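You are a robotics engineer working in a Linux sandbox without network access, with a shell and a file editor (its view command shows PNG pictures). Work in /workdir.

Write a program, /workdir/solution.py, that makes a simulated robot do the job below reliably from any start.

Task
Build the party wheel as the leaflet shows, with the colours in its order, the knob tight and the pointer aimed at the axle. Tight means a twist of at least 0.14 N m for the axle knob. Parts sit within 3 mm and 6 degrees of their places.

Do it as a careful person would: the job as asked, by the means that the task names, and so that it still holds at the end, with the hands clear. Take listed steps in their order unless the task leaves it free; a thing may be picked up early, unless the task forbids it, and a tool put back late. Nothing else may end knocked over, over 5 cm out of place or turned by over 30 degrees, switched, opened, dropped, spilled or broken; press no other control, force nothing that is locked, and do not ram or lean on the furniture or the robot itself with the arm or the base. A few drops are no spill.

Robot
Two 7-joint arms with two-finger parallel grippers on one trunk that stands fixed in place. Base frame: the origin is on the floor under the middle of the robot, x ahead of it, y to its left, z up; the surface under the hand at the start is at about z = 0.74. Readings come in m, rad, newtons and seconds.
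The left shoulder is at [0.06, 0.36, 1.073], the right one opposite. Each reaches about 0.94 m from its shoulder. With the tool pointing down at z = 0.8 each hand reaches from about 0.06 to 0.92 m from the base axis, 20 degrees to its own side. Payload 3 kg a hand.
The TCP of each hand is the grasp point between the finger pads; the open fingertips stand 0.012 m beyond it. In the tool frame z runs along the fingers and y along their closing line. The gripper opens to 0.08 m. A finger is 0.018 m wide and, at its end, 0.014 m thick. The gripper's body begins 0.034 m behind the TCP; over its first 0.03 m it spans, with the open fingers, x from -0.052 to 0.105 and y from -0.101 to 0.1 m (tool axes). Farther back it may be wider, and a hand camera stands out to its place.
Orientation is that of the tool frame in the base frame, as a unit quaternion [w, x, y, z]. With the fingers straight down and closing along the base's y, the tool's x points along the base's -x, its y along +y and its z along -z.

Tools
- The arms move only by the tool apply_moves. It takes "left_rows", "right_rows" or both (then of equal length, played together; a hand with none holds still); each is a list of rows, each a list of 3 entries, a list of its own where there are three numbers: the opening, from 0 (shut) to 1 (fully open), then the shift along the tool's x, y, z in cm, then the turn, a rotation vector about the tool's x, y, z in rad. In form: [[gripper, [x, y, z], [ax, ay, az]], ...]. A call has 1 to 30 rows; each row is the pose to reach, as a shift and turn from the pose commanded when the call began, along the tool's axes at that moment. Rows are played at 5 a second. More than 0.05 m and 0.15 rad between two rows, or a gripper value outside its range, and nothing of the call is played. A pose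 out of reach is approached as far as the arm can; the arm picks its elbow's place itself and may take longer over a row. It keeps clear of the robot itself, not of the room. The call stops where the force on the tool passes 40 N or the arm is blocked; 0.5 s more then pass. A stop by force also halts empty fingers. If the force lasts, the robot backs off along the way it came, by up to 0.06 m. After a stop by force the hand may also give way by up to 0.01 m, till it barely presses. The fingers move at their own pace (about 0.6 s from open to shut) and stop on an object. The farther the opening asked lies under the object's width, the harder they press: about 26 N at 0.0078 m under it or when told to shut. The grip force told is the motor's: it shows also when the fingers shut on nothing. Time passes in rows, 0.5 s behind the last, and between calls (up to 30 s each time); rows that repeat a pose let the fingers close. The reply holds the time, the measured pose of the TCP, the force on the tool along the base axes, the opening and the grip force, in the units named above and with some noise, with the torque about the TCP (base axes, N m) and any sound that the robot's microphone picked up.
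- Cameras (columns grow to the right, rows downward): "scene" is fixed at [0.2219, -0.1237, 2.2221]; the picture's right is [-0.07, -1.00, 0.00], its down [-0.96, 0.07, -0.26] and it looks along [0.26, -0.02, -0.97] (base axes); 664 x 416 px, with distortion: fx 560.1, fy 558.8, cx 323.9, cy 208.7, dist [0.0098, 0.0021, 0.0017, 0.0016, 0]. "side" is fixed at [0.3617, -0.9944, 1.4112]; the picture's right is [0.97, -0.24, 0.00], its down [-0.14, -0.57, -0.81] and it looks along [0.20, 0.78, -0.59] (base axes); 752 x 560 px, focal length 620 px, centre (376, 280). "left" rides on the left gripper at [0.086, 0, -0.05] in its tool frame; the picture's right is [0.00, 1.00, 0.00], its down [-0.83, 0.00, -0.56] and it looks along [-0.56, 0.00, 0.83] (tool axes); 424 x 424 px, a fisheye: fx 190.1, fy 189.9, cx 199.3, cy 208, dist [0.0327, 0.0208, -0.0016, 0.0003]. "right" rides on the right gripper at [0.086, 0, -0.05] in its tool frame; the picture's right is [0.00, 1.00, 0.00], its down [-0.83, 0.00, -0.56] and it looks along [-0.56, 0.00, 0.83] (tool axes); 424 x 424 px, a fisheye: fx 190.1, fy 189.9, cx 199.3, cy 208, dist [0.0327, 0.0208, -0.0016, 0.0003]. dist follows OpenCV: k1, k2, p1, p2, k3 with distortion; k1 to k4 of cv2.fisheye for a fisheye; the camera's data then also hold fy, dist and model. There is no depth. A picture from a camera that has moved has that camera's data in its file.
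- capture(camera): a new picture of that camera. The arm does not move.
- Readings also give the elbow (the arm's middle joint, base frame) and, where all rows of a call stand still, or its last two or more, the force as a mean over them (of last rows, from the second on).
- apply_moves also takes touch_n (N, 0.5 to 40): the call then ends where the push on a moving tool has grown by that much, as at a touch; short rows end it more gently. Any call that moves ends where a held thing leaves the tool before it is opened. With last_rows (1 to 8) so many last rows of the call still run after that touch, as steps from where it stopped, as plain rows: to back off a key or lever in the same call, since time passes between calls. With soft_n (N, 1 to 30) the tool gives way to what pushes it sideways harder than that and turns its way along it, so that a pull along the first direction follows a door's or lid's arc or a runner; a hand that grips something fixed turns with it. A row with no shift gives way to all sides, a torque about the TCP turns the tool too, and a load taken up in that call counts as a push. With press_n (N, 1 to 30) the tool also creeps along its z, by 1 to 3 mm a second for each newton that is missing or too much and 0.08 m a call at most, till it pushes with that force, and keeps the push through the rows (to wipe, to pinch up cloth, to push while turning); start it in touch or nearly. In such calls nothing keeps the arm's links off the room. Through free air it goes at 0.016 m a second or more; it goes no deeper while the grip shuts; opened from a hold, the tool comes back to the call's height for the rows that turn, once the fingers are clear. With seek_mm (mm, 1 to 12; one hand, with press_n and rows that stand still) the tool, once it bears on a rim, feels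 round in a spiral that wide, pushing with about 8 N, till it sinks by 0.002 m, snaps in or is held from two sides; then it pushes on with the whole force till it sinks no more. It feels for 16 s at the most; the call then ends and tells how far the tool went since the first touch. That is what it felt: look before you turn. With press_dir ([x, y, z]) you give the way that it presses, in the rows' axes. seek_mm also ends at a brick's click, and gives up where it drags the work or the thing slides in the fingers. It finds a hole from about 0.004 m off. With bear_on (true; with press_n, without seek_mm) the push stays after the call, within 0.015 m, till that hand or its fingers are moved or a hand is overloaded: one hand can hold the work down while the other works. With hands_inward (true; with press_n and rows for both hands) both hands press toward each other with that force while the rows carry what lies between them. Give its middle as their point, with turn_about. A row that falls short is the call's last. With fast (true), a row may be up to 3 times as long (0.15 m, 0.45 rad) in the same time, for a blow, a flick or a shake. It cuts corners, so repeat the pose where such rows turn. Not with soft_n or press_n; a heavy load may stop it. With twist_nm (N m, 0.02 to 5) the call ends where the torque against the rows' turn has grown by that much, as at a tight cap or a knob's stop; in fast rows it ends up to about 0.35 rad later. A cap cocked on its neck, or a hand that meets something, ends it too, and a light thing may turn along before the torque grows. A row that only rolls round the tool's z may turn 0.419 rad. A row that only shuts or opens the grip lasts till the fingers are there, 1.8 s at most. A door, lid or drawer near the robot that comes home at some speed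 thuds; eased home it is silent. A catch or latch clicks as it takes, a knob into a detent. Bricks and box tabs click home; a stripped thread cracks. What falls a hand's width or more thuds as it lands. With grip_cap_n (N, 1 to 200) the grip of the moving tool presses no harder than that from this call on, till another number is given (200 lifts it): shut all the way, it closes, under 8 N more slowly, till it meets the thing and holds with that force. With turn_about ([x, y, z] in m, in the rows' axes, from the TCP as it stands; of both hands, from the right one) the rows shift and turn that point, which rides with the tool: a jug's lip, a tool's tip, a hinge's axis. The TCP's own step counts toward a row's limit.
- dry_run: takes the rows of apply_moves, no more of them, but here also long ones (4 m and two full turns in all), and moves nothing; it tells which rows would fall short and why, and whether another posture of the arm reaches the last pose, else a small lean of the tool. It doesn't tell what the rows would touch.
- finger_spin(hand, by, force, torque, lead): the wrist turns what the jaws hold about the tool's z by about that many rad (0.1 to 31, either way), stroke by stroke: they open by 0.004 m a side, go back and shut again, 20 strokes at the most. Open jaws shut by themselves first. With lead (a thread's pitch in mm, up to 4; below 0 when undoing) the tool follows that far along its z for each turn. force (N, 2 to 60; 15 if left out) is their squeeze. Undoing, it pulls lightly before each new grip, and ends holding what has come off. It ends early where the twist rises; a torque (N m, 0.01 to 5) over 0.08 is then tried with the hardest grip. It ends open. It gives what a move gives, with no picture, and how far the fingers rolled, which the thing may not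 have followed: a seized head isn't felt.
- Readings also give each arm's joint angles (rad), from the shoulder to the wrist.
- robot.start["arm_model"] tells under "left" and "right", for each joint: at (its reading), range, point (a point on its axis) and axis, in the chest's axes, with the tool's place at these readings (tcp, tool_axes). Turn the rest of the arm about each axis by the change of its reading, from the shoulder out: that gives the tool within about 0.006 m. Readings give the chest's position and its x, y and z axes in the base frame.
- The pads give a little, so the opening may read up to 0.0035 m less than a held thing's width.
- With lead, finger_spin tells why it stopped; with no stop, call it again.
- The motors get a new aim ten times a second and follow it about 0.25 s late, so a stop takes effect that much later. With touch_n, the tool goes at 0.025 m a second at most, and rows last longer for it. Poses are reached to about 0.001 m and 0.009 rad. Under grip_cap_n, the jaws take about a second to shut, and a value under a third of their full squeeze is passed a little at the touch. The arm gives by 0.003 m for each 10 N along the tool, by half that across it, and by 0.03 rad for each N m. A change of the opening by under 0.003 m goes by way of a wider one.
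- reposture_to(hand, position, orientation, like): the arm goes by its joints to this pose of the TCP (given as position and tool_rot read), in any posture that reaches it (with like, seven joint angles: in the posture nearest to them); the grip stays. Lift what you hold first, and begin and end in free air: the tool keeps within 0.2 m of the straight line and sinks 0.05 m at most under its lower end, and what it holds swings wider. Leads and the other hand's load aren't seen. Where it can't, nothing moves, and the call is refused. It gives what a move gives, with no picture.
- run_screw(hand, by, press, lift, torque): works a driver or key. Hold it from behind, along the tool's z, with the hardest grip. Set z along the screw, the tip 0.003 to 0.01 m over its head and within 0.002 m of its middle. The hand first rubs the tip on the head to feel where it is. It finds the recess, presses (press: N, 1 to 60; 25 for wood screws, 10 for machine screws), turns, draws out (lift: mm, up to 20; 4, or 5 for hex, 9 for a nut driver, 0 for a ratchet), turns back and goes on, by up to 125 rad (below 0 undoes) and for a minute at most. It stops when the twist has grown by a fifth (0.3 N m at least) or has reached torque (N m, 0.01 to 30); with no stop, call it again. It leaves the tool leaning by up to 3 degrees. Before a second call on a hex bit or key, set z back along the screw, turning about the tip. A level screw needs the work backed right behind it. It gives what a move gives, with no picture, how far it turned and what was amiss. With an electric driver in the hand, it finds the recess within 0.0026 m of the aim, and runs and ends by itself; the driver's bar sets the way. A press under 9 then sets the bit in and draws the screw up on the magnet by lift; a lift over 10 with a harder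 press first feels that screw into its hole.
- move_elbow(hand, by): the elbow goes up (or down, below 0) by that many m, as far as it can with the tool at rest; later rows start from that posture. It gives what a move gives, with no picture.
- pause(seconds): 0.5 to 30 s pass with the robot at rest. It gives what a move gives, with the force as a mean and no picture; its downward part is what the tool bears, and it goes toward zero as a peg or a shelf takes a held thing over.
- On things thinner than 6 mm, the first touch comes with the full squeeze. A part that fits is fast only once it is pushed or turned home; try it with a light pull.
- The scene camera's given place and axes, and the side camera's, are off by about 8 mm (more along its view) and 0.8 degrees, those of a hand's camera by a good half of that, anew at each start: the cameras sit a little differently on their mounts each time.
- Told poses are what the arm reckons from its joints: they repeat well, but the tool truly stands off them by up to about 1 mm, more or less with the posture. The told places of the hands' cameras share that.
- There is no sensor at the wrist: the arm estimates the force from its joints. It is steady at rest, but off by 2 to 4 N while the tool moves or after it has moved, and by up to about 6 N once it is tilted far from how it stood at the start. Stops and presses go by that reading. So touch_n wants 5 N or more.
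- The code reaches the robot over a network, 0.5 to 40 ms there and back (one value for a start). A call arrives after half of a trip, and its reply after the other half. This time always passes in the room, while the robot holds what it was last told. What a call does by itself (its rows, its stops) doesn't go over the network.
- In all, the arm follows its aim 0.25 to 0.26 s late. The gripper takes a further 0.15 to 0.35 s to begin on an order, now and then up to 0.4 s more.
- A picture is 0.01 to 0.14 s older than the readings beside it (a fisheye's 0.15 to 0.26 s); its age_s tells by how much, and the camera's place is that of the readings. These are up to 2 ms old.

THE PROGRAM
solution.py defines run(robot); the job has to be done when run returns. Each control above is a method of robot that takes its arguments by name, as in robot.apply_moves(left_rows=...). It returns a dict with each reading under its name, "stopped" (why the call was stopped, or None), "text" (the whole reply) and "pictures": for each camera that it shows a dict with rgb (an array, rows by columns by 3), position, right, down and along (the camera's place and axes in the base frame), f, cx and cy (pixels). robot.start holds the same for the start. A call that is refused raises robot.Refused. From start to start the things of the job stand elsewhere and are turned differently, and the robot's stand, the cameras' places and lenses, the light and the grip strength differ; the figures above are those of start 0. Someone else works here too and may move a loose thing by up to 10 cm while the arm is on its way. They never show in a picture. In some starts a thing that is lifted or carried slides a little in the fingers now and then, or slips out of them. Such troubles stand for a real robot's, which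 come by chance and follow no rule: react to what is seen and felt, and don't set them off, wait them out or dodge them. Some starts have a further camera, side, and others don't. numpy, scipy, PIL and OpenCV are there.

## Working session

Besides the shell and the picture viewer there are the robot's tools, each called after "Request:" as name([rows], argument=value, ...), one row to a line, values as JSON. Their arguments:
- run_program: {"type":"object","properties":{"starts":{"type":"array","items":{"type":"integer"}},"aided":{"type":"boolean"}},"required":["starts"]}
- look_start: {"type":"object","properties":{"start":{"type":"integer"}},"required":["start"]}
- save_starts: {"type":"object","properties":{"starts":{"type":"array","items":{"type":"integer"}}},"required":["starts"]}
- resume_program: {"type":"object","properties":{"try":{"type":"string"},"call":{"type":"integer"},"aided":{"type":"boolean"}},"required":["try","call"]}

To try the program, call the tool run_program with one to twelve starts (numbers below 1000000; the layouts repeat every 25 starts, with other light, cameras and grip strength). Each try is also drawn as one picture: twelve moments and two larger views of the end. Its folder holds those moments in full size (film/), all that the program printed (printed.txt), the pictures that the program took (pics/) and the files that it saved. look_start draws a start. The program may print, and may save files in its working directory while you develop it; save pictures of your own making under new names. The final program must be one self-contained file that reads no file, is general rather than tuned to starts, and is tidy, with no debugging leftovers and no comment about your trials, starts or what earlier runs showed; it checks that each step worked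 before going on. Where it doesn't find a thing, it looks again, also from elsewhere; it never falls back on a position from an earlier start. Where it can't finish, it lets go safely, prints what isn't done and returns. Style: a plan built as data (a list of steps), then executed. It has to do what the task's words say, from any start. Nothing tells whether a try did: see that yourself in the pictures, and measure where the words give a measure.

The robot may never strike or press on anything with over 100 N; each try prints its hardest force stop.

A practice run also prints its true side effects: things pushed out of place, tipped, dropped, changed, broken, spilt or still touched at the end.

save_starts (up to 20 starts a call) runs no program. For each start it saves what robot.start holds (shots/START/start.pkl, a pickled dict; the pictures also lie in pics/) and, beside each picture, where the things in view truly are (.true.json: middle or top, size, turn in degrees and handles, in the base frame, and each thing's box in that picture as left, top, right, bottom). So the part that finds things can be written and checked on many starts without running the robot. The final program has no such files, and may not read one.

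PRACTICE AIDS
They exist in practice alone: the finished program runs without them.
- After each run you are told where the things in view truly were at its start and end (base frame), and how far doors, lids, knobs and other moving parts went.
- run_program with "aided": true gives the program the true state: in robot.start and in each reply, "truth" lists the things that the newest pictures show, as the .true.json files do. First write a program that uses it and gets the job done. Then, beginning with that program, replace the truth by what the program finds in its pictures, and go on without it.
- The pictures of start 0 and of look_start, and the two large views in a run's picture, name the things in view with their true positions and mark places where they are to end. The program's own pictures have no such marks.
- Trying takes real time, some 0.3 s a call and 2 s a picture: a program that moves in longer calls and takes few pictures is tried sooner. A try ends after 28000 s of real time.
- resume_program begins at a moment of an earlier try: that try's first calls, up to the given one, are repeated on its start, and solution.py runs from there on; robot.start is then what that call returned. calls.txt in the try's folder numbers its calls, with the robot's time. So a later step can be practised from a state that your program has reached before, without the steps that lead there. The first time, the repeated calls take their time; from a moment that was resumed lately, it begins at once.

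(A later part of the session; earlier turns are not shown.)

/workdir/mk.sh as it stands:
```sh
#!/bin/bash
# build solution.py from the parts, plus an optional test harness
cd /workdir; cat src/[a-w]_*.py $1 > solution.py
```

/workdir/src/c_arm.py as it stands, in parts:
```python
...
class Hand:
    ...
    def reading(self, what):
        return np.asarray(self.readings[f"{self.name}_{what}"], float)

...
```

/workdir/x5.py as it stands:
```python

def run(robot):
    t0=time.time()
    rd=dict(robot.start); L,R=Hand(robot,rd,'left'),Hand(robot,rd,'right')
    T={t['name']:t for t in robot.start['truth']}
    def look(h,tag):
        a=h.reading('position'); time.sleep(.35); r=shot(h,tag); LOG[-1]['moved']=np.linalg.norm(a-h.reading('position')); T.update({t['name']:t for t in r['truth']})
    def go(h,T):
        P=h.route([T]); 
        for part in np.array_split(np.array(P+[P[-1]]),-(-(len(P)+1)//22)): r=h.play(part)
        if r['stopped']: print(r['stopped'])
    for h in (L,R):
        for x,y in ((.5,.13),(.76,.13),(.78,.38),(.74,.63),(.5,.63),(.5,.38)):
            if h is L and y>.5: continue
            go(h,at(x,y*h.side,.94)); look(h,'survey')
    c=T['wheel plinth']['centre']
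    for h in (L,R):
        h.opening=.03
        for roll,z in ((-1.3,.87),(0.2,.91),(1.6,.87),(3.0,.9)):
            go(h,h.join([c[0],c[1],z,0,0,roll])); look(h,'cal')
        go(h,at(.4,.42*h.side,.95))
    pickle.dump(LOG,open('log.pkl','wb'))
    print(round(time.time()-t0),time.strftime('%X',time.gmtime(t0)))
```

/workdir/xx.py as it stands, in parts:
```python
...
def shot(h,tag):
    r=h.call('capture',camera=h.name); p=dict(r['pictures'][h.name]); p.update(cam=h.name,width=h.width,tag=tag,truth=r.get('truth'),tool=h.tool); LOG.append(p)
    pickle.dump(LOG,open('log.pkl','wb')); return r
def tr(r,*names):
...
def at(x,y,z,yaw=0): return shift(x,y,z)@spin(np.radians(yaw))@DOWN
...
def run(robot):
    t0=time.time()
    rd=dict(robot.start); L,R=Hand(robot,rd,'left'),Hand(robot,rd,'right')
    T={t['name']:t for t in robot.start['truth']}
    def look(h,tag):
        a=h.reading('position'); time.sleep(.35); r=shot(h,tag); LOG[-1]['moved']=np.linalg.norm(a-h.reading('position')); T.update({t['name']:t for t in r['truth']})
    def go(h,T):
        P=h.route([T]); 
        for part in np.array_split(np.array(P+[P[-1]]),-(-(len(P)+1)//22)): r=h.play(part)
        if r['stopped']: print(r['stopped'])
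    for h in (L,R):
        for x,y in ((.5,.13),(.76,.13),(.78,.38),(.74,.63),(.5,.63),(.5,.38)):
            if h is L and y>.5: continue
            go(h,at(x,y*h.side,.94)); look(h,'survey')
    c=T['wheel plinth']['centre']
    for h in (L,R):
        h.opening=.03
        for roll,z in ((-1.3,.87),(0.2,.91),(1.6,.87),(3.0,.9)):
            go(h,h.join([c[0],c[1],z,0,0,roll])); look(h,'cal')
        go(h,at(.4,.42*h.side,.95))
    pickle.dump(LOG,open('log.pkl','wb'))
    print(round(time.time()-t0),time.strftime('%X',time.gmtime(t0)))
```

Request:
run_program(starts=[104,105,106,107,108,109,111,112,113,115,117,118], aided=true)

```text
start 104: the program ran to its end; ended at 65 s after 40 calls; force stops 0; side effects: none; picture: runs/015_start104/film.png
truly, at the start (base frame, m): wheel plinth middle [0.511, -0.116, 0.78], turned 63.0 degrees; bearing ring middle [0.671, -0.265, 0.745], turned 18.0 degrees; wheel disc middle [0.495, 0.201, 0.758], turned -74.0 degrees; red wedge middle [0.682, -0.382, 0.751], turned 57.0 degrees; wheel peg middle [0.89, 0.284, 0.756], turned 154.0 degrees; yellow wedge middle [0.581, -0.318, 0.751], turned -100.0 degrees; wheel peg middle [0.709, 0.096, 0.756], turned -179.0 degrees; blue wedge middle [0.821, -0.429, 0.751], turned 63.0 degrees; wheel peg middle [0.661, -0.026, 0.756], turned -62.0 degrees; orange wedge middle [0.446, -0.434, 0.751], turned 15.0 degrees; wheel peg middle [0.844, 0.294, 0.756], turned 65.0 degrees; green wedge middle [0.687, -0.634, 0.751], turned -100.0 degrees; wheel peg middle [0.479, 0.046, 0.756], turned 99.0 degrees; purple wedge middle [0.565, -0.447, 0.751], turned -178.0 degrees; wheel peg middle [0.778, 0.021, 0.756], turned 126.0 degrees; hub washer middle [0.687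, -0.139, 0.744], turned -137.0 degrees
truly, at the end (base frame, m): wheel plinth middle [0.511, -0.116, 0.78], turned 63.0 degrees; bearing ring middle [0.671, -0.265, 0.745], turned 18.0 degrees; wheel disc middle [0.495, 0.201, 0.758], turned -74.0 degrees; red wedge middle [0.682, -0.382, 0.751], turned 57.0 degrees; wheel peg middle [0.89, 0.284, 0.756], turned 154.0 degrees; yellow wedge middle [0.581, -0.318, 0.751], turned -100.0 degrees; wheel peg middle [0.709, 0.096, 0.756], turned -179.0 degrees; blue wedge middle [0.821, -0.429, 0.751], turned 63.0 degrees; wheel peg middle [0.661, -0.026, 0.756], turned -62.0 degrees; orange wedge middle [0.446, -0.434, 0.751], turned 15.0 degrees; wheel peg middle [0.844, 0.294, 0.756], turned 65.0 degrees; green wedge middle [0.687, -0.634, 0.751], turned -100.0 degrees; wheel peg middle [0.479, 0.046, 0.756], turned 99.0 degrees; purple wedge middle [0.565, -0.447, 0.751], turned -178.0 degrees; wheel peg middle [0.778, 0.021, 0.756], turned 126.0 degrees; hub washer middle [0.687, -0.139, 0.744], turned -137.0 degrees
108 10:12:20

start 105: the program ran to its end; ended at 64 s after 40 calls; force stops 0; side effects: none; picture: runs/015_start105/film.png
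truly, at the start (base frame, m): wheel plinth middle [0.617, -0.06, 0.78], turned -1.0 degrees; bearing ring middle [0.901, 0.224, 0.745], turned 8.0 degrees; wheel disc middle [0.516, 0.305, 0.758], turned 48.0 degrees; red wedge middle [0.673, -0.26, 0.751], turned -97.0 degrees; wheel peg middle [0.768, 0.066, 0.756], turned 12.0 degrees; yellow wedge middle [0.781, -0.305, 0.751], turned 83.0 degrees; wheel peg middle [0.734, 0.048, 0.756], turned 58.0 degrees; blue wedge middle [0.68, -0.363, 0.751], turned -146.0 degrees; wheel peg middle [0.639, 0.121, 0.756], turned -43.0 degrees; orange wedge middle [0.716, -0.528, 0.751], turned 126.0 degrees; wheel peg middle [0.869, 0.345, 0.756], turned -106.0 degrees; green wedge middle [0.448, -0.403, 0.751], turned -82.0 degrees; wheel peg middle [0.702, 0.215, 0.756], turned 175.0 degrees; purple wedge middle [0.452, -0.26, 0.751], turned -28.0 degrees; wheel peg middle [0.73, 0.447, 0.756], turned 158.0 degrees; hub washer middle [0.796, 0.006, 0.744], turned 147.0 degrees
truly, at the end (base frame, m): wheel plinth middle [0.617, -0.06, 0.78], turned -1.0 degrees; bearing ring middle [0.901, 0.224, 0.745], turned 8.0 degrees; wheel disc middle [0.516, 0.305, 0.758], turned 48.0 degrees; red wedge middle [0.673, -0.26, 0.751], turned -97.0 degrees; wheel peg middle [0.768, 0.066, 0.756], turned 12.0 degrees; yellow wedge middle [0.781, -0.305, 0.751], turned 83.0 degrees; wheel peg middle [0.734, 0.048, 0.756], turned 58.0 degrees; blue wedge middle [0.68, -0.363, 0.751], turned -146.0 degrees; wheel peg middle [0.639, 0.121, 0.756], turned -43.0 degrees; orange wedge middle [0.716, -0.528, 0.751], turned 126.0 degrees; wheel peg middle [0.869, 0.345, 0.756], turned -106.0 degrees; green wedge middle [0.448, -0.403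, 0.751], turned -82.0 degrees; wheel peg middle [0.702, 0.215, 0.756], turned 175.0 degrees; purple wedge middle [0.452, -0.26, 0.751], turned -28.0 degrees; wheel peg middle [0.73, 0.447, 0.756], turned 158.0 degrees; hub washer middle [0.796, 0.006, 0.744], turned 147.0 degrees
110 10:11:37

start 106: the program ran to its end; ended at 63 s after 40 calls; force stops 0; side effects: none; picture: runs/015_start106/film.png
truly, at the start (base frame, m): wheel plinth middle [0.431, -0.148, 0.78], turned -17.0 degrees; bearing ring middle [0.565, -0.333, 0.745], turned -114.0 degrees; wheel disc middle [0.472, 0.207, 0.758], turned 117.0 degrees; red wedge middle [0.568, -0.669, 0.751], turned 3.0 degrees; wheel peg middle [0.729, 0.067, 0.756], turned -26.0 degrees; yellow wedge middle [0.471, -0.378, 0.751], turned 96.0 degrees; wheel peg middle [0.624, 0.047, 0.756], turned -25.0 degrees; blue wedge middle [0.574, -0.544, 0.751], turned 126.0 degrees; wheel peg middle [0.88, 0.184, 0.756], turned 140.0 degrees; orange wedge middle [0.559, -0.431, 0.751], turned -90.0 degrees; wheel peg middle [0.587, -0.089, 0.756], turned -104.0 degrees; green wedge middle [0.712, -0.391, 0.751], turned 118.0 degrees; wheel peg middle [0.678, -0.229, 0.756], turned -147.0 degrees; purple wedge middle [0.796, -0.504, 0.751], turned -68.0 degrees; wheel peg middle [0.634, -0.02, 0.756], turned 45.0 degrees; hub washer middle [0.744, -0.172, 0.744], turned 146.0 degrees
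truly, at the end (base frame, m): wheel plinth middle [0.448, -0.082, 0.78], turned -17.0 degrees; bearing ring middle [0.565, -0.333, 0.745], turned -114.0 degrees; wheel disc middle [0.472, 0.207, 0.758], turned 117.0 degrees; red wedge middle [0.568, -0.669, 0.751], turned 3.0 degrees; wheel peg middle [0.729, 0.067, 0.756], turned -26.0 degrees; yellow wedge middle [0.471, -0.378, 0.751], turned 96.0 degrees; wheel peg middle [0.624, 0.047, 0.756], turned -25.0 degrees; blue wedge middle [0.574, -0.544, 0.751], turned 126.0 degrees; wheel peg middle [0.88, 0.184, 0.756], turned 140.0 degrees; orange wedge middle [0.559, -0.431, 0.751], turned -90.0 degrees; wheel peg middle [0.587, -0.089, 0.756], turned -104.0 degrees; green wedge middle [0.712, -0.391, 0.751], turned 118.0 degrees; wheel peg middle [0.678, -0.229, 0.756], turned -147.0 degrees; purple wedge middle [0.796, -0.504, 0.751], turned -68.0 degrees; wheel peg middle [0.634, -0.02, 0.756], turned 45.0 degrees; hub washer middle [0.744, -0.172, 0.744], turned 146.0 degrees
109 10:12:23

start 107: the program ran to its end; ended at 65 s after 40 calls; force stops 0; side effects: none; picture: runs/015_start107/film.png
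truly, at the start (base frame, m): wheel plinth middle [0.563, -0.116, 0.78], turned -94.0 degrees; bearing ring middle [0.764, -0.06, 0.745], turned 133.0 degrees; wheel disc middle [0.604, 0.314, 0.758], turned -30.0 degrees; red wedge middle [0.468, -0.386, 0.751], turned 81.0 degrees; wheel peg middle [0.856, 0.318, 0.756], turned 120.0 degrees; yellow wedge middle [0.704, -0.305, 0.751], turned -103.0 degrees; wheel peg middle [0.485, 0.109, 0.756], turned 166.0 degrees; blue wedge middle [0.7, -0.462, 0.751], turned 179.0 degrees; wheel peg middle [0.579, 0.048, 0.756], turned 159.0 degrees; orange wedge middle [0.613, -0.405, 0.751], turned -93.0 degrees; wheel peg middle [0.701, 0.007, 0.756], turned 126.0 degrees; green wedge middle [0.789, -0.601, 0.751], turned 51.0 degrees; wheel peg middle [0.403, -0.099, 0.756], turned -27.0 degrees; purple wedge middle [0.594, -0.567, 0.751], turned 59.0 degrees; wheel peg middle [0.82, -0.09, 0.756], turned 25.0 degrees; hub washer middle [0.486, -0.286, 0.744], turned -50.0 degrees
truly, at the end (base frame, m): wheel plinth middle [0.563, -0.116, 0.78], turned -94.0 degrees; bearing ring middle [0.764, -0.06, 0.745], turned 133.0 degrees; wheel disc middle [0.604, 0.314, 0.758], turned -30.0 degrees; red wedge middle [0.468, -0.386, 0.751], turned 81.0 degrees; wheel peg middle [0.856, 0.318, 0.756], turned 120.0 degrees; yellow wedge middle [0.704, -0.305, 0.751], turned -103.0 degrees; wheel peg middle [0.485, 0.109, 0.756], turned 166.0 degrees; blue wedge middle [0.7, -0.462, 0.751], turned 179.0 degrees; wheel peg middle [0.579, 0.048, 0.756], turned 159.0 degrees; orange wedge middle [0.613, -0.405, 0.751], turned -93.0 degrees; wheel peg middle [0.701, 0.007, 0.756], turned 126.0 degrees; green wedge middle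 [0.789, -0.601, 0.751], turned 51.0 degrees; wheel peg middle [0.403, -0.099, 0.756], turned -27.0 degrees; purple wedge middle [0.594, -0.567, 0.751], turned 59.0 degrees; wheel peg middle [0.82, -0.09, 0.756], turned 25.0 degrees; hub washer middle [0.486, -0.286, 0.744], turned -50.0 degrees
107 10:12:22

start 108: the program ran to its end; ended at 65 s after 40 calls; force stops 0; side effects: none; picture: runs/015_start108/film.png
truly, at the start (base frame, m): wheel plinth middle [0.553, -0.113, 0.78], turned -3.0 degrees; bearing ring middle [0.78, -0.044, 0.745], turned 119.0 degrees; wheel disc middle [0.587, 0.235, 0.758], turned 155.0 degrees; red wedge middle [0.657, -0.368, 0.751], turned 51.0 degrees; wheel peg middle [0.823, -0.149, 0.756], turned -24.0 degrees; yellow wedge middle [0.704, -0.654, 0.751], turned 164.0 degrees; wheel peg middle [0.713, 0.075, 0.756], turned 132.0 degrees; blue wedge middle [0.427, -0.552, 0.751], turned -24.0 degrees; wheel peg middle [0.749, -0.101, 0.756], turned 149.0 degrees; orange wedge middle [0.523, -0.356, 0.751], turned -162.0 degrees; wheel peg middle [0.572, -0.001, 0.756], turned -108.0 degrees; green wedge middle [0.898, -0.49, 0.751], turned 43.0 degrees; wheel peg middle [0.892, 0.127, 0.756], turned 64.0 degrees; purple wedge middle [0.537, -0.527, 0.751], turned 83.0 degrees; wheel peg middle [0.775, -0.177, 0.756], turned 39.0 degrees; hub washer middle [0.814, -0.228, 0.744], turned 31.0 degrees
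truly, at the end (base frame, m): wheel plinth middle [0.553, -0.113, 0.78], turned -3.0 degrees; bearing ring middle [0.78, -0.044, 0.745], turned 119.0 degrees; wheel disc middle [0.587, 0.235, 0.758], turned 155.0 degrees; red wedge middle [0.657, -0.368, 0.751], turned 51.0 degrees; wheel peg middle [0.823, -0.149, 0.756], turned -24.0 degrees; yellow wedge middle [0.704, -0.654, 0.751], turned 164.0 degrees; wheel peg middle [0.713, 0.075, 0.756], turned 132.0 degrees; blue wedge middle [0.427, -0.552, 0.751], turned -24.0 degrees; wheel peg middle [0.749, -0.101, 0.756], turned 149.0 degrees; orange wedge middle [0.523, -0.356, 0.751], turned -162.0 degrees; wheel peg middle [0.572, -0.001, 0.756], turned -108.0 degrees; green wedge middle [0.898, -0.49, 0.751], turned 43.0 degrees; wheel peg middle [0.892, 0.127, 0.756], turned 64.0 degrees; purple wedge middle [0.537, -0.527, 0.751], turned 83.0 degrees; wheel peg middle [0.775, -0.177, 0.756], turned 39.0 degrees; hub washer middle [0.814, -0.228, 0.744], turned 31.0 degrees
98 10:13:13

start 109: the program ran to its end; ended at 63 s after 40 calls; force stops 0; side effects: none; picture: runs/015_start109/film.png
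truly, at the start (base frame, m): wheel plinth middle [0.522, -0.097, 0.78], turned -84.0 degrees; bearing ring middle [0.719, -0.201, 0.745], turned 14.0 degrees; wheel disc middle [0.575, 0.206, 0.758], turned -13.0 degrees; red wedge middle [0.868, -0.387, 0.751], turned -139.0 degrees; wheel peg middle [0.74, 0.35, 0.756], turned -78.0 degrees; yellow wedge middle [0.593, -0.299, 0.751], turned -78.0 degrees; wheel peg middle [0.843, 0.041, 0.756], turned -89.0 degrees; blue wedge middle [0.687, -0.357, 0.751], turned -106.0 degrees; wheel peg middle [0.823, 0.257, 0.756], turned 98.0 degrees; orange wedge middle [0.498, -0.368, 0.751], turned -104.0 degrees; wheel peg middle [0.889, 0.269, 0.756], turned 55.0 degrees; green wedge middle [0.814, -0.556, 0.751], turned -22.0 degrees; wheel peg middle [0.725, 0.004, 0.756], turned 162.0 degrees; purple wedge middle [0.401, -0.53, 0.751], turned -66.0 degrees; wheel peg middle [0.895, 0.227, 0.756], turned 150.0 degrees; hub washer middle [0.776, -0.026, 0.744], turned -10.0 degrees
truly, at the end (base frame, m): wheel plinth middle [0.522, -0.097, 0.78], turned -84.0 degrees; bearing ring middle [0.719, -0.201, 0.745], turned 14.0 degrees; wheel disc middle [0.575, 0.206, 0.758], turned -13.0 degrees; red wedge middle [0.868, -0.387, 0.751], turned -139.0 degrees; wheel peg middle [0.74, 0.35, 0.756], turned -78.0 degrees; yellow wedge middle [0.593, -0.299, 0.751], turned -78.0 degrees; wheel peg middle [0.843, 0.041, 0.756], turned -89.0 degrees; blue wedge middle [0.687, -0.357, 0.751], turned -106.0 degrees; wheel peg middle [0.823, 0.257, 0.756], turned 98.0 degrees; orange wedge middle [0.498, -0.368, 0.751], turned -104.0 degrees; wheel peg middle [0.889, 0.269, 0.756], turned 55.0 degrees; green wedge middle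 [0.814, -0.556, 0.751], turned -22.0 degrees; wheel peg middle [0.725, 0.004, 0.756], turned 162.0 degrees; purple wedge middle [0.401, -0.53, 0.751], turned -66.0 degrees; wheel peg middle [0.895, 0.227, 0.756], turned 150.0 degrees; hub washer middle [0.776, -0.026, 0.744], turned -10.0 degrees
110 10:11:37

start 111: the program ran to its end; ended at 64 s after 40 calls; force stops 0; side effects: none; picture: runs/015_start111/film.png
truly, at the start (base frame, m): wheel plinth middle [0.597, -0.014, 0.78], turned -92.0 degrees; bearing ring middle [0.468, 0.053, 0.745], turned 101.0 degrees; wheel disc middle [0.473, 0.305, 0.758], turned -170.0 degrees; red wedge middle [0.866, -0.368, 0.751], turned -4.0 degrees; wheel peg middle [0.858, 0.356, 0.756], turned 169.0 degrees; yellow wedge middle [0.605, -0.294, 0.751], turned 80.0 degrees; wheel peg middle [0.736, 0.143, 0.756], turned 154.0 degrees; blue wedge middle [0.453, -0.483, 0.751], turned 114.0 degrees; wheel peg middle [0.745, 0.049, 0.756], turned 105.0 degrees; orange wedge middle [0.483, -0.316, 0.751], turned -109.0 degrees; wheel peg middle [0.59, 0.13, 0.756], turned 155.0 degrees; green wedge middle [0.74, -0.487, 0.751], turned 158.0 degrees; wheel peg middle [0.736, 0.018, 0.756], turned 47.0 degrees; purple wedge middle [0.572, -0.465, 0.751], turned -114.0 degrees; wheel peg middle [0.712, 0.315, 0.756], turned -166.0 degrees; hub washer middle [0.672, 0.189, 0.744], turned -111.0 degrees
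truly, at the end (base frame, m): wheel plinth middle [0.597, -0.014, 0.78], turned -92.0 degrees; bearing ring middle [0.468, 0.053, 0.745], turned 101.0 degrees; wheel disc middle [0.473, 0.305, 0.758], turned -170.0 degrees; red wedge middle [0.866, -0.368, 0.751], turned -4.0 degrees; wheel peg middle [0.858, 0.356, 0.756], turned 169.0 degrees; yellow wedge middle [0.605, -0.294, 0.751], turned 80.0 degrees; wheel peg middle [0.736, 0.143, 0.756], turned 154.0 degrees; blue wedge middle [0.453, -0.483, 0.751], turned 114.0 degrees; wheel peg middle [0.745, 0.049, 0.756], turned 105.0 degrees; orange wedge middle [0.483, -0.316, 0.751], turned -109.0 degrees; wheel peg middle [0.59, 0.13, 0.756], turned 155.0 degrees; green wedge middle [0.74, -0.487, 0.751], turned 158.0 degrees; wheel peg middle [0.736, 0.018, 0.756], turned 47.0 degrees; purple wedge middle [0.572, -0.465, 0.751], turned -114.0 degrees; wheel peg middle [0.712, 0.315, 0.756], turned -166.0 degrees; hub washer middle [0.672, 0.189, 0.744], turned -111.0 degrees
101 10:13:06

start 112: the program ran to its end; ended at 64 s after 40 calls; force stops 0; side effects: none; picture: runs/015_start112/film.png
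truly, at the start (base frame, m): wheel plinth middle [0.553, -0.06, 0.78], turned -89.0 degrees; bearing ring middle [0.72, 0.084, 0.745], turned -104.0 degrees; wheel disc middle [0.583, 0.269, 0.758], turned 86.0 degrees; red wedge middle [0.673, -0.247, 0.751], turned 5.0 degrees; wheel peg middle [0.935, 0.28, 0.756], turned 17.0 degrees; yellow wedge middle [0.438, -0.319, 0.751], turned -59.0 degrees; wheel peg middle [0.598, 0.104, 0.756], turned 14.0 degrees; blue wedge middle [0.607, -0.4, 0.751], turned 1.0 degrees; wheel peg middle [0.681, 0.138, 0.756], turned 176.0 degrees; orange wedge middle [0.516, -0.506, 0.751], turned 91.0 degrees; wheel peg middle [0.75, 0.005, 0.756], turned 179.0 degrees; green wedge middle [0.778, -0.558, 0.751], turned -101.0 degrees; wheel peg middle [0.836, 0.274, 0.756], turned -20.0 degrees; purple wedge middle [0.614, -0.549, 0.751], turned -170.0 degrees; wheel peg middle [0.903, 0.389, 0.756], turned -117.0 degrees; hub washer middle [0.413, -0.113, 0.744], turned 51.0 degrees
truly, at the end (base frame, m): wheel plinth middle [0.553, -0.06, 0.78], turned -89.0 degrees; bearing ring middle [0.72, 0.084, 0.745], turned -104.0 degrees; wheel disc middle [0.583, 0.269, 0.758], turned 86.0 degrees; red wedge middle [0.673, -0.247, 0.751], turned 5.0 degrees; wheel peg middle [0.935, 0.28, 0.756], turned 17.0 degrees; yellow wedge middle [0.438, -0.319, 0.751], turned -59.0 degrees; wheel peg middle [0.598, 0.104, 0.756], turned 14.0 degrees; blue wedge middle [0.607, -0.4, 0.751], turned 1.0 degrees; wheel peg middle [0.681, 0.138, 0.756], turned 176.0 degrees; orange wedge middle [0.516, -0.506, 0.751], turned 91.0 degrees; wheel peg middle [0.75, 0.005, 0.756], turned 179.0 degrees; green wedge middle [0.778, -0.558,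 0.751], turned -101.0 degrees; wheel peg middle [0.836, 0.274, 0.756], turned -20.0 degrees; purple wedge middle [0.614, -0.549, 0.751], turned -170.0 degrees; wheel peg middle [0.903, 0.389, 0.756], turned -117.0 degrees; hub washer middle [0.413, -0.113, 0.744], turned 51.0 degrees
100 10:13:06

start 113: the program ran to its end; ended at 63 s after 40 calls; force stops 0; side effects: none; picture: runs/015_start113/film.png
truly, at the start (base frame, m): wheel plinth middle [0.498, -0.026, 0.78], turned -28.0 degrees; bearing ring middle [0.742, 0.014, 0.745], turned 168.0 degrees; wheel disc middle [0.499, 0.302, 0.758], turned 39.0 degrees; red wedge middle [0.666, -0.25, 0.751], turned 20.0 degrees; wheel peg middle [0.81, -0.006, 0.756], turned -111.0 degrees; yellow wedge middle [0.782, -0.414, 0.751], turned -100.0 degrees; wheel peg middle [0.799, 0.317, 0.756], turned 87.0 degrees; blue wedge middle [0.637, -0.359, 0.751], turned -89.0 degrees; wheel peg middle [0.748, 0.431, 0.746], turned -177.0 degrees; orange wedge middle [0.584, -0.485, 0.751], turned 84.0 degrees; wheel peg middle [0.802, 0.259, 0.756], turned 169.0 degrees; green wedge middle [0.689, -0.515, 0.751], turned -104.0 degrees; wheel peg middle [0.801, -0.173, 0.756], turned -61.0 degrees; purple wedge middle [0.412, -0.427, 0.751], turned -41.0 degrees; wheel peg middle [0.683, -0.085, 0.756], turned -97.0 degrees; hub washer middle [0.574, -0.252, 0.744], turned 51.0 degrees
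truly, at the end (base frame, m): wheel plinth middle [0.498, -0.026, 0.78], turned -28.0 degrees; bearing ring middle [0.742, 0.014, 0.745], turned 168.0 degrees; wheel disc middle [0.499, 0.302, 0.758], turned 39.0 degrees; red wedge middle [0.666, -0.25, 0.751], turned 20.0 degrees; wheel peg middle [0.81, -0.006, 0.756], turned -111.0 degrees; yellow wedge middle [0.782, -0.414, 0.751], turned -100.0 degrees; wheel peg middle [0.799, 0.317, 0.756], turned 87.0 degrees; blue wedge middle [0.637, -0.359, 0.751], turned -89.0 degrees; wheel peg middle [0.748, 0.431, 0.746], turned -177.0 degrees; orange wedge middle [0.584, -0.485, 0.751], turned 84.0 degrees; wheel peg middle [0.802, 0.259, 0.756], turned 169.0 degrees; green wedge middle [0.689, -0.515, 0.751], turned -104.0 degrees; wheel peg middle [0.801, -0.173, 0.756], turned -61.0 degrees; purple wedge middle [0.412, -0.427, 0.751], turned -41.0 degrees; wheel peg middle [0.683, -0.085, 0.756], turned -97.0 degrees; hub washer middle [0.574, -0.252, 0.744], turned 51.0 degrees
98 10:13:10

start 115: the program ran to its end; ended at 64 s after 40 calls; force stops 0; side effects: none; picture: runs/015_start115/film.png
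truly, at the start (base frame, m): wheel plinth middle [0.559, -0.077, 0.78], turned -85.0 degrees; bearing ring middle [0.919, 0.248, 0.745], turned 144.0 degrees; wheel disc middle [0.546, 0.228, 0.758], turned 0.0 degrees; red wedge middle [0.715, -0.23, 0.751], turned -105.0 degrees; wheel peg middle [0.684, 0.077, 0.756], turned 148.0 degrees; yellow wedge middle [0.738, -0.441, 0.751], turned -40.0 degrees; wheel peg middle [0.665, 0.021, 0.756], turned 89.0 degrees; blue wedge middle [0.523, -0.26, 0.751], turned -105.0 degrees; wheel peg middle [0.711, 0.251, 0.756], turned -34.0 degrees; orange wedge middle [0.538, -0.392, 0.751], turned -173.0 degrees; wheel peg middle [0.566, 0.359, 0.756], turned 29.0 degrees; green wedge middle [0.799, -0.558, 0.751], turned -140.0 degrees; wheel peg middle [0.709, 0.345, 0.756], turned -140.0 degrees; purple wedge middle [0.57, -0.61, 0.751], turned 62.0 degrees; wheel peg middle [0.841, 0.136, 0.756], turned 30.0 degrees; hub washer middle [0.697, 0.166, 0.744], turned 137.0 degrees
truly, at the end (base frame, m): wheel plinth middle [0.559, -0.077, 0.78], turned -85.0 degrees; bearing ring middle [0.919, 0.248, 0.745], turned 144.0 degrees; wheel disc middle [0.546, 0.228, 0.758], turned 0.0 degrees; red wedge middle [0.715, -0.23, 0.751], turned -105.0 degrees; wheel peg middle [0.684, 0.077, 0.756], turned 148.0 degrees; yellow wedge middle [0.738, -0.441, 0.751], turned -40.0 degrees; wheel peg middle [0.665, 0.021, 0.756], turned 89.0 degrees; blue wedge middle [0.523, -0.26, 0.751], turned -105.0 degrees; wheel peg middle [0.711, 0.251, 0.756], turned -34.0 degrees; orange wedge middle [0.538, -0.392, 0.751], turned -173.0 degrees; wheel peg middle [0.566, 0.359, 0.756], turned 29.0 degrees; green wedge middle [0.799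, -0.558, 0.751], turned -140.0 degrees; wheel peg middle [0.709, 0.345, 0.756], turned -140.0 degrees; purple wedge middle [0.57, -0.61, 0.751], turned 62.0 degrees; wheel peg middle [0.841, 0.136, 0.756], turned 30.0 degrees; hub washer middle [0.697, 0.166, 0.744], turned 137.0 degrees
110 10:11:37

start 117: the program ran to its end; ended at 65 s after 40 calls; force stops 0; side effects: none; picture: runs/015_start117/film.png
truly, at the start (base frame, m): wheel plinth middle [0.584, -0.035, 0.78], turned -129.0 degrees; bearing ring middle [0.835, -0.1, 0.745], turned -120.0 degrees; wheel disc middle [0.534, 0.279, 0.758], turned 11.0 degrees; red wedge middle [0.72, -0.252, 0.751], turned -85.0 degrees; wheel peg middle [0.791, 0.248, 0.756], turned 34.0 degrees; yellow wedge middle [0.563, -0.241, 0.751], turned 159.0 degrees; wheel peg middle [0.712, 0.151, 0.756], turned 160.0 degrees; blue wedge middle [0.683, -0.542, 0.751], turned -82.0 degrees; wheel peg middle [0.79, 0.032, 0.756], turned 125.0 degrees; orange wedge middle [0.684, -0.413, 0.751], turned 16.0 degrees; wheel peg middle [0.746, 0.125, 0.756], turned 161.0 degrees; green wedge middle [0.569, -0.386, 0.751], turned 84.0 degrees; wheel peg middle [0.824, 0.053, 0.756], turned 149.0 degrees; purple wedge middle [0.44, -0.442, 0.751], turned -156.0 degrees; wheel peg middle [0.887, -0.07, 0.756], turned 14.0 degrees; hub washer middle [0.835, -0.019, 0.744], turned 85.0 degrees
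truly, at the end (base frame, m): wheel plinth middle [0.584, -0.035, 0.78], turned -129.0 degrees; bearing ring middle [0.835, -0.1, 0.745], turned -120.0 degrees; wheel disc middle [0.534, 0.279, 0.758], turned 11.0 degrees; red wedge middle [0.72, -0.252, 0.751], turned -85.0 degrees; wheel peg middle [0.791, 0.248, 0.756], turned 34.0 degrees; yellow wedge middle [0.563, -0.241, 0.751], turned 159.0 degrees; wheel peg middle [0.712, 0.151, 0.756], turned 160.0 degrees; blue wedge middle [0.683, -0.542, 0.751], turned -82.0 degrees; wheel peg middle [0.79, 0.032, 0.756], turned 125.0 degrees; orange wedge middle [0.684, -0.413, 0.751], turned 16.0 degrees; wheel peg middle [0.746, 0.125, 0.756], turned 161.0 degrees; green wedge middle [0.569, -0.386, 0.751], turned 84.0 degrees; wheel peg middle [0.824, 0.053, 0.756], turned 149.0 degrees; purple wedge middle [0.44, -0.442, 0.751], turned -156.0 degrees; wheel peg middle [0.887, -0.07, 0.756], turned 14.0 degrees; hub washer middle [0.835, -0.019, 0.744], turned 85.0 degrees
111 10:12:17

start 118: the program ran to its end; ended at 62 s after 40 calls; force stops 3, the hardest at 40 N; side effects: none; picture: runs/015_start118/film.png
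truly, at the start (base frame, m): wheel plinth middle [0.487, -0.233, 0.78], turned -140.0 degrees; bearing ring middle [0.869, 0.136, 0.745], turned -83.0 degrees; wheel disc middle [0.588, 0.106, 0.758], turned 74.0 degrees; red wedge middle [0.684, -0.313, 0.751], turned 90.0 degrees; wheel peg middle [0.689, 0.257, 0.756], turned -94.0 degrees; yellow wedge middle [0.447, -0.438, 0.751], turned 37.0 degrees; wheel peg middle [0.796, -0.043, 0.756], turned 12.0 degrees; blue wedge middle [0.405, -0.563, 0.751], turned 99.0 degrees; wheel peg middle [0.735, 0.19, 0.756], turned 172.0 degrees; orange wedge middle [0.559, -0.501, 0.751], turned -122.0 degrees; wheel peg middle [0.832, 0.078, 0.756], turned -136.0 degrees; green wedge middle [0.739, -0.416, 0.751], turned -56.0 degrees; wheel peg middle [0.78, -0.16, 0.756], turned -46.0 degrees; purple wedge middle [0.869, -0.511, 0.751], turned -96.0 degrees; wheel peg middle [0.738, 0.102, 0.746], turned 89.0 degrees; hub washer middle [0.68, -0.132, 0.744], turned 136.0 degrees
truly, at the end (base frame, m): wheel plinth middle [0.487, -0.233, 0.78], turned -140.0 degrees; bearing ring middle [0.869, 0.136, 0.745], turned -83.0 degrees; wheel disc middle [0.588, 0.106, 0.758], turned 74.0 degrees; red wedge middle [0.684, -0.313, 0.751], turned 90.0 degrees; wheel peg middle [0.689, 0.257, 0.756], turned -94.0 degrees; yellow wedge middle [0.447, -0.438, 0.751], turned 37.0 degrees; wheel peg middle [0.796, -0.043, 0.756], turned 12.0 degrees; blue wedge middle [0.405, -0.563, 0.751], turned 99.0 degrees; wheel peg middle [0.735, 0.19, 0.756], turned 172.0 degrees; orange wedge middle [0.559, -0.501, 0.751], turned -122.0 degrees; wheel peg middle [0.832, 0.078, 0.756], turned -136.0 degrees; green wedge middle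 [0.739, -0.416, 0.751], turned -56.0 degrees; wheel peg middle [0.78, -0.16, 0.756], turned -46.0 degrees; purple wedge middle [0.869, -0.511, 0.751], turned -96.0 degrees; wheel peg middle [0.738, 0.102, 0.746], turned 89.0 degrees; hub washer middle [0.68, -0.132, 0.744], turned 136.0 degrees
stopped in row 15 (right hand): the force on the tool passed its limit at 40 N (the readings are from after the stop); the commanded pose is now the measured one
stopped in row 5 (right hand): the force on the tool passed its limit at 40 N (the readings are from after the stop) (hand on the other arm); the commanded pose is now the measured one
stopped in row 5 (right hand): the force on the tool passed its limit at 40 N (the readings are from after the stop) (hand on the other arm); the commanded pose is now the measured one
108 10:11:37
```

```bash
cd /workdir && python - <<'EOF'
s=open('x5.py').read()
s=s.replace("            go(h,at(x,y*h.side,.94)); look(h,'survey')\n","            go(h,at(x,y*h.side,.94)); look(h,'survey')\n        go(h,park(h))\n")
s=s.replace("go(h,at(.4,.42*h.side,.95))","go(h,park(h))").replace("    for h in (L,R):\n        for x,y","    park=lambda h: at(.3,.45,1.05) if h is L else at(.25,-.65,1.05)\n    go(R,park(R))\n    for h in (L,R):\n        for x,y")
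s=s.replace("    pickle.dump","    print(L.reading('joint angles'),L.reading('elbow'),R.reading('joint angles'),R.reading('elbow'))\n    pickle.dump")
open('x5.py','w').write(s)
EOF
cat xh.py x5.py > xx.py && ./mk.sh xx.py
```

```text
(no output)
```

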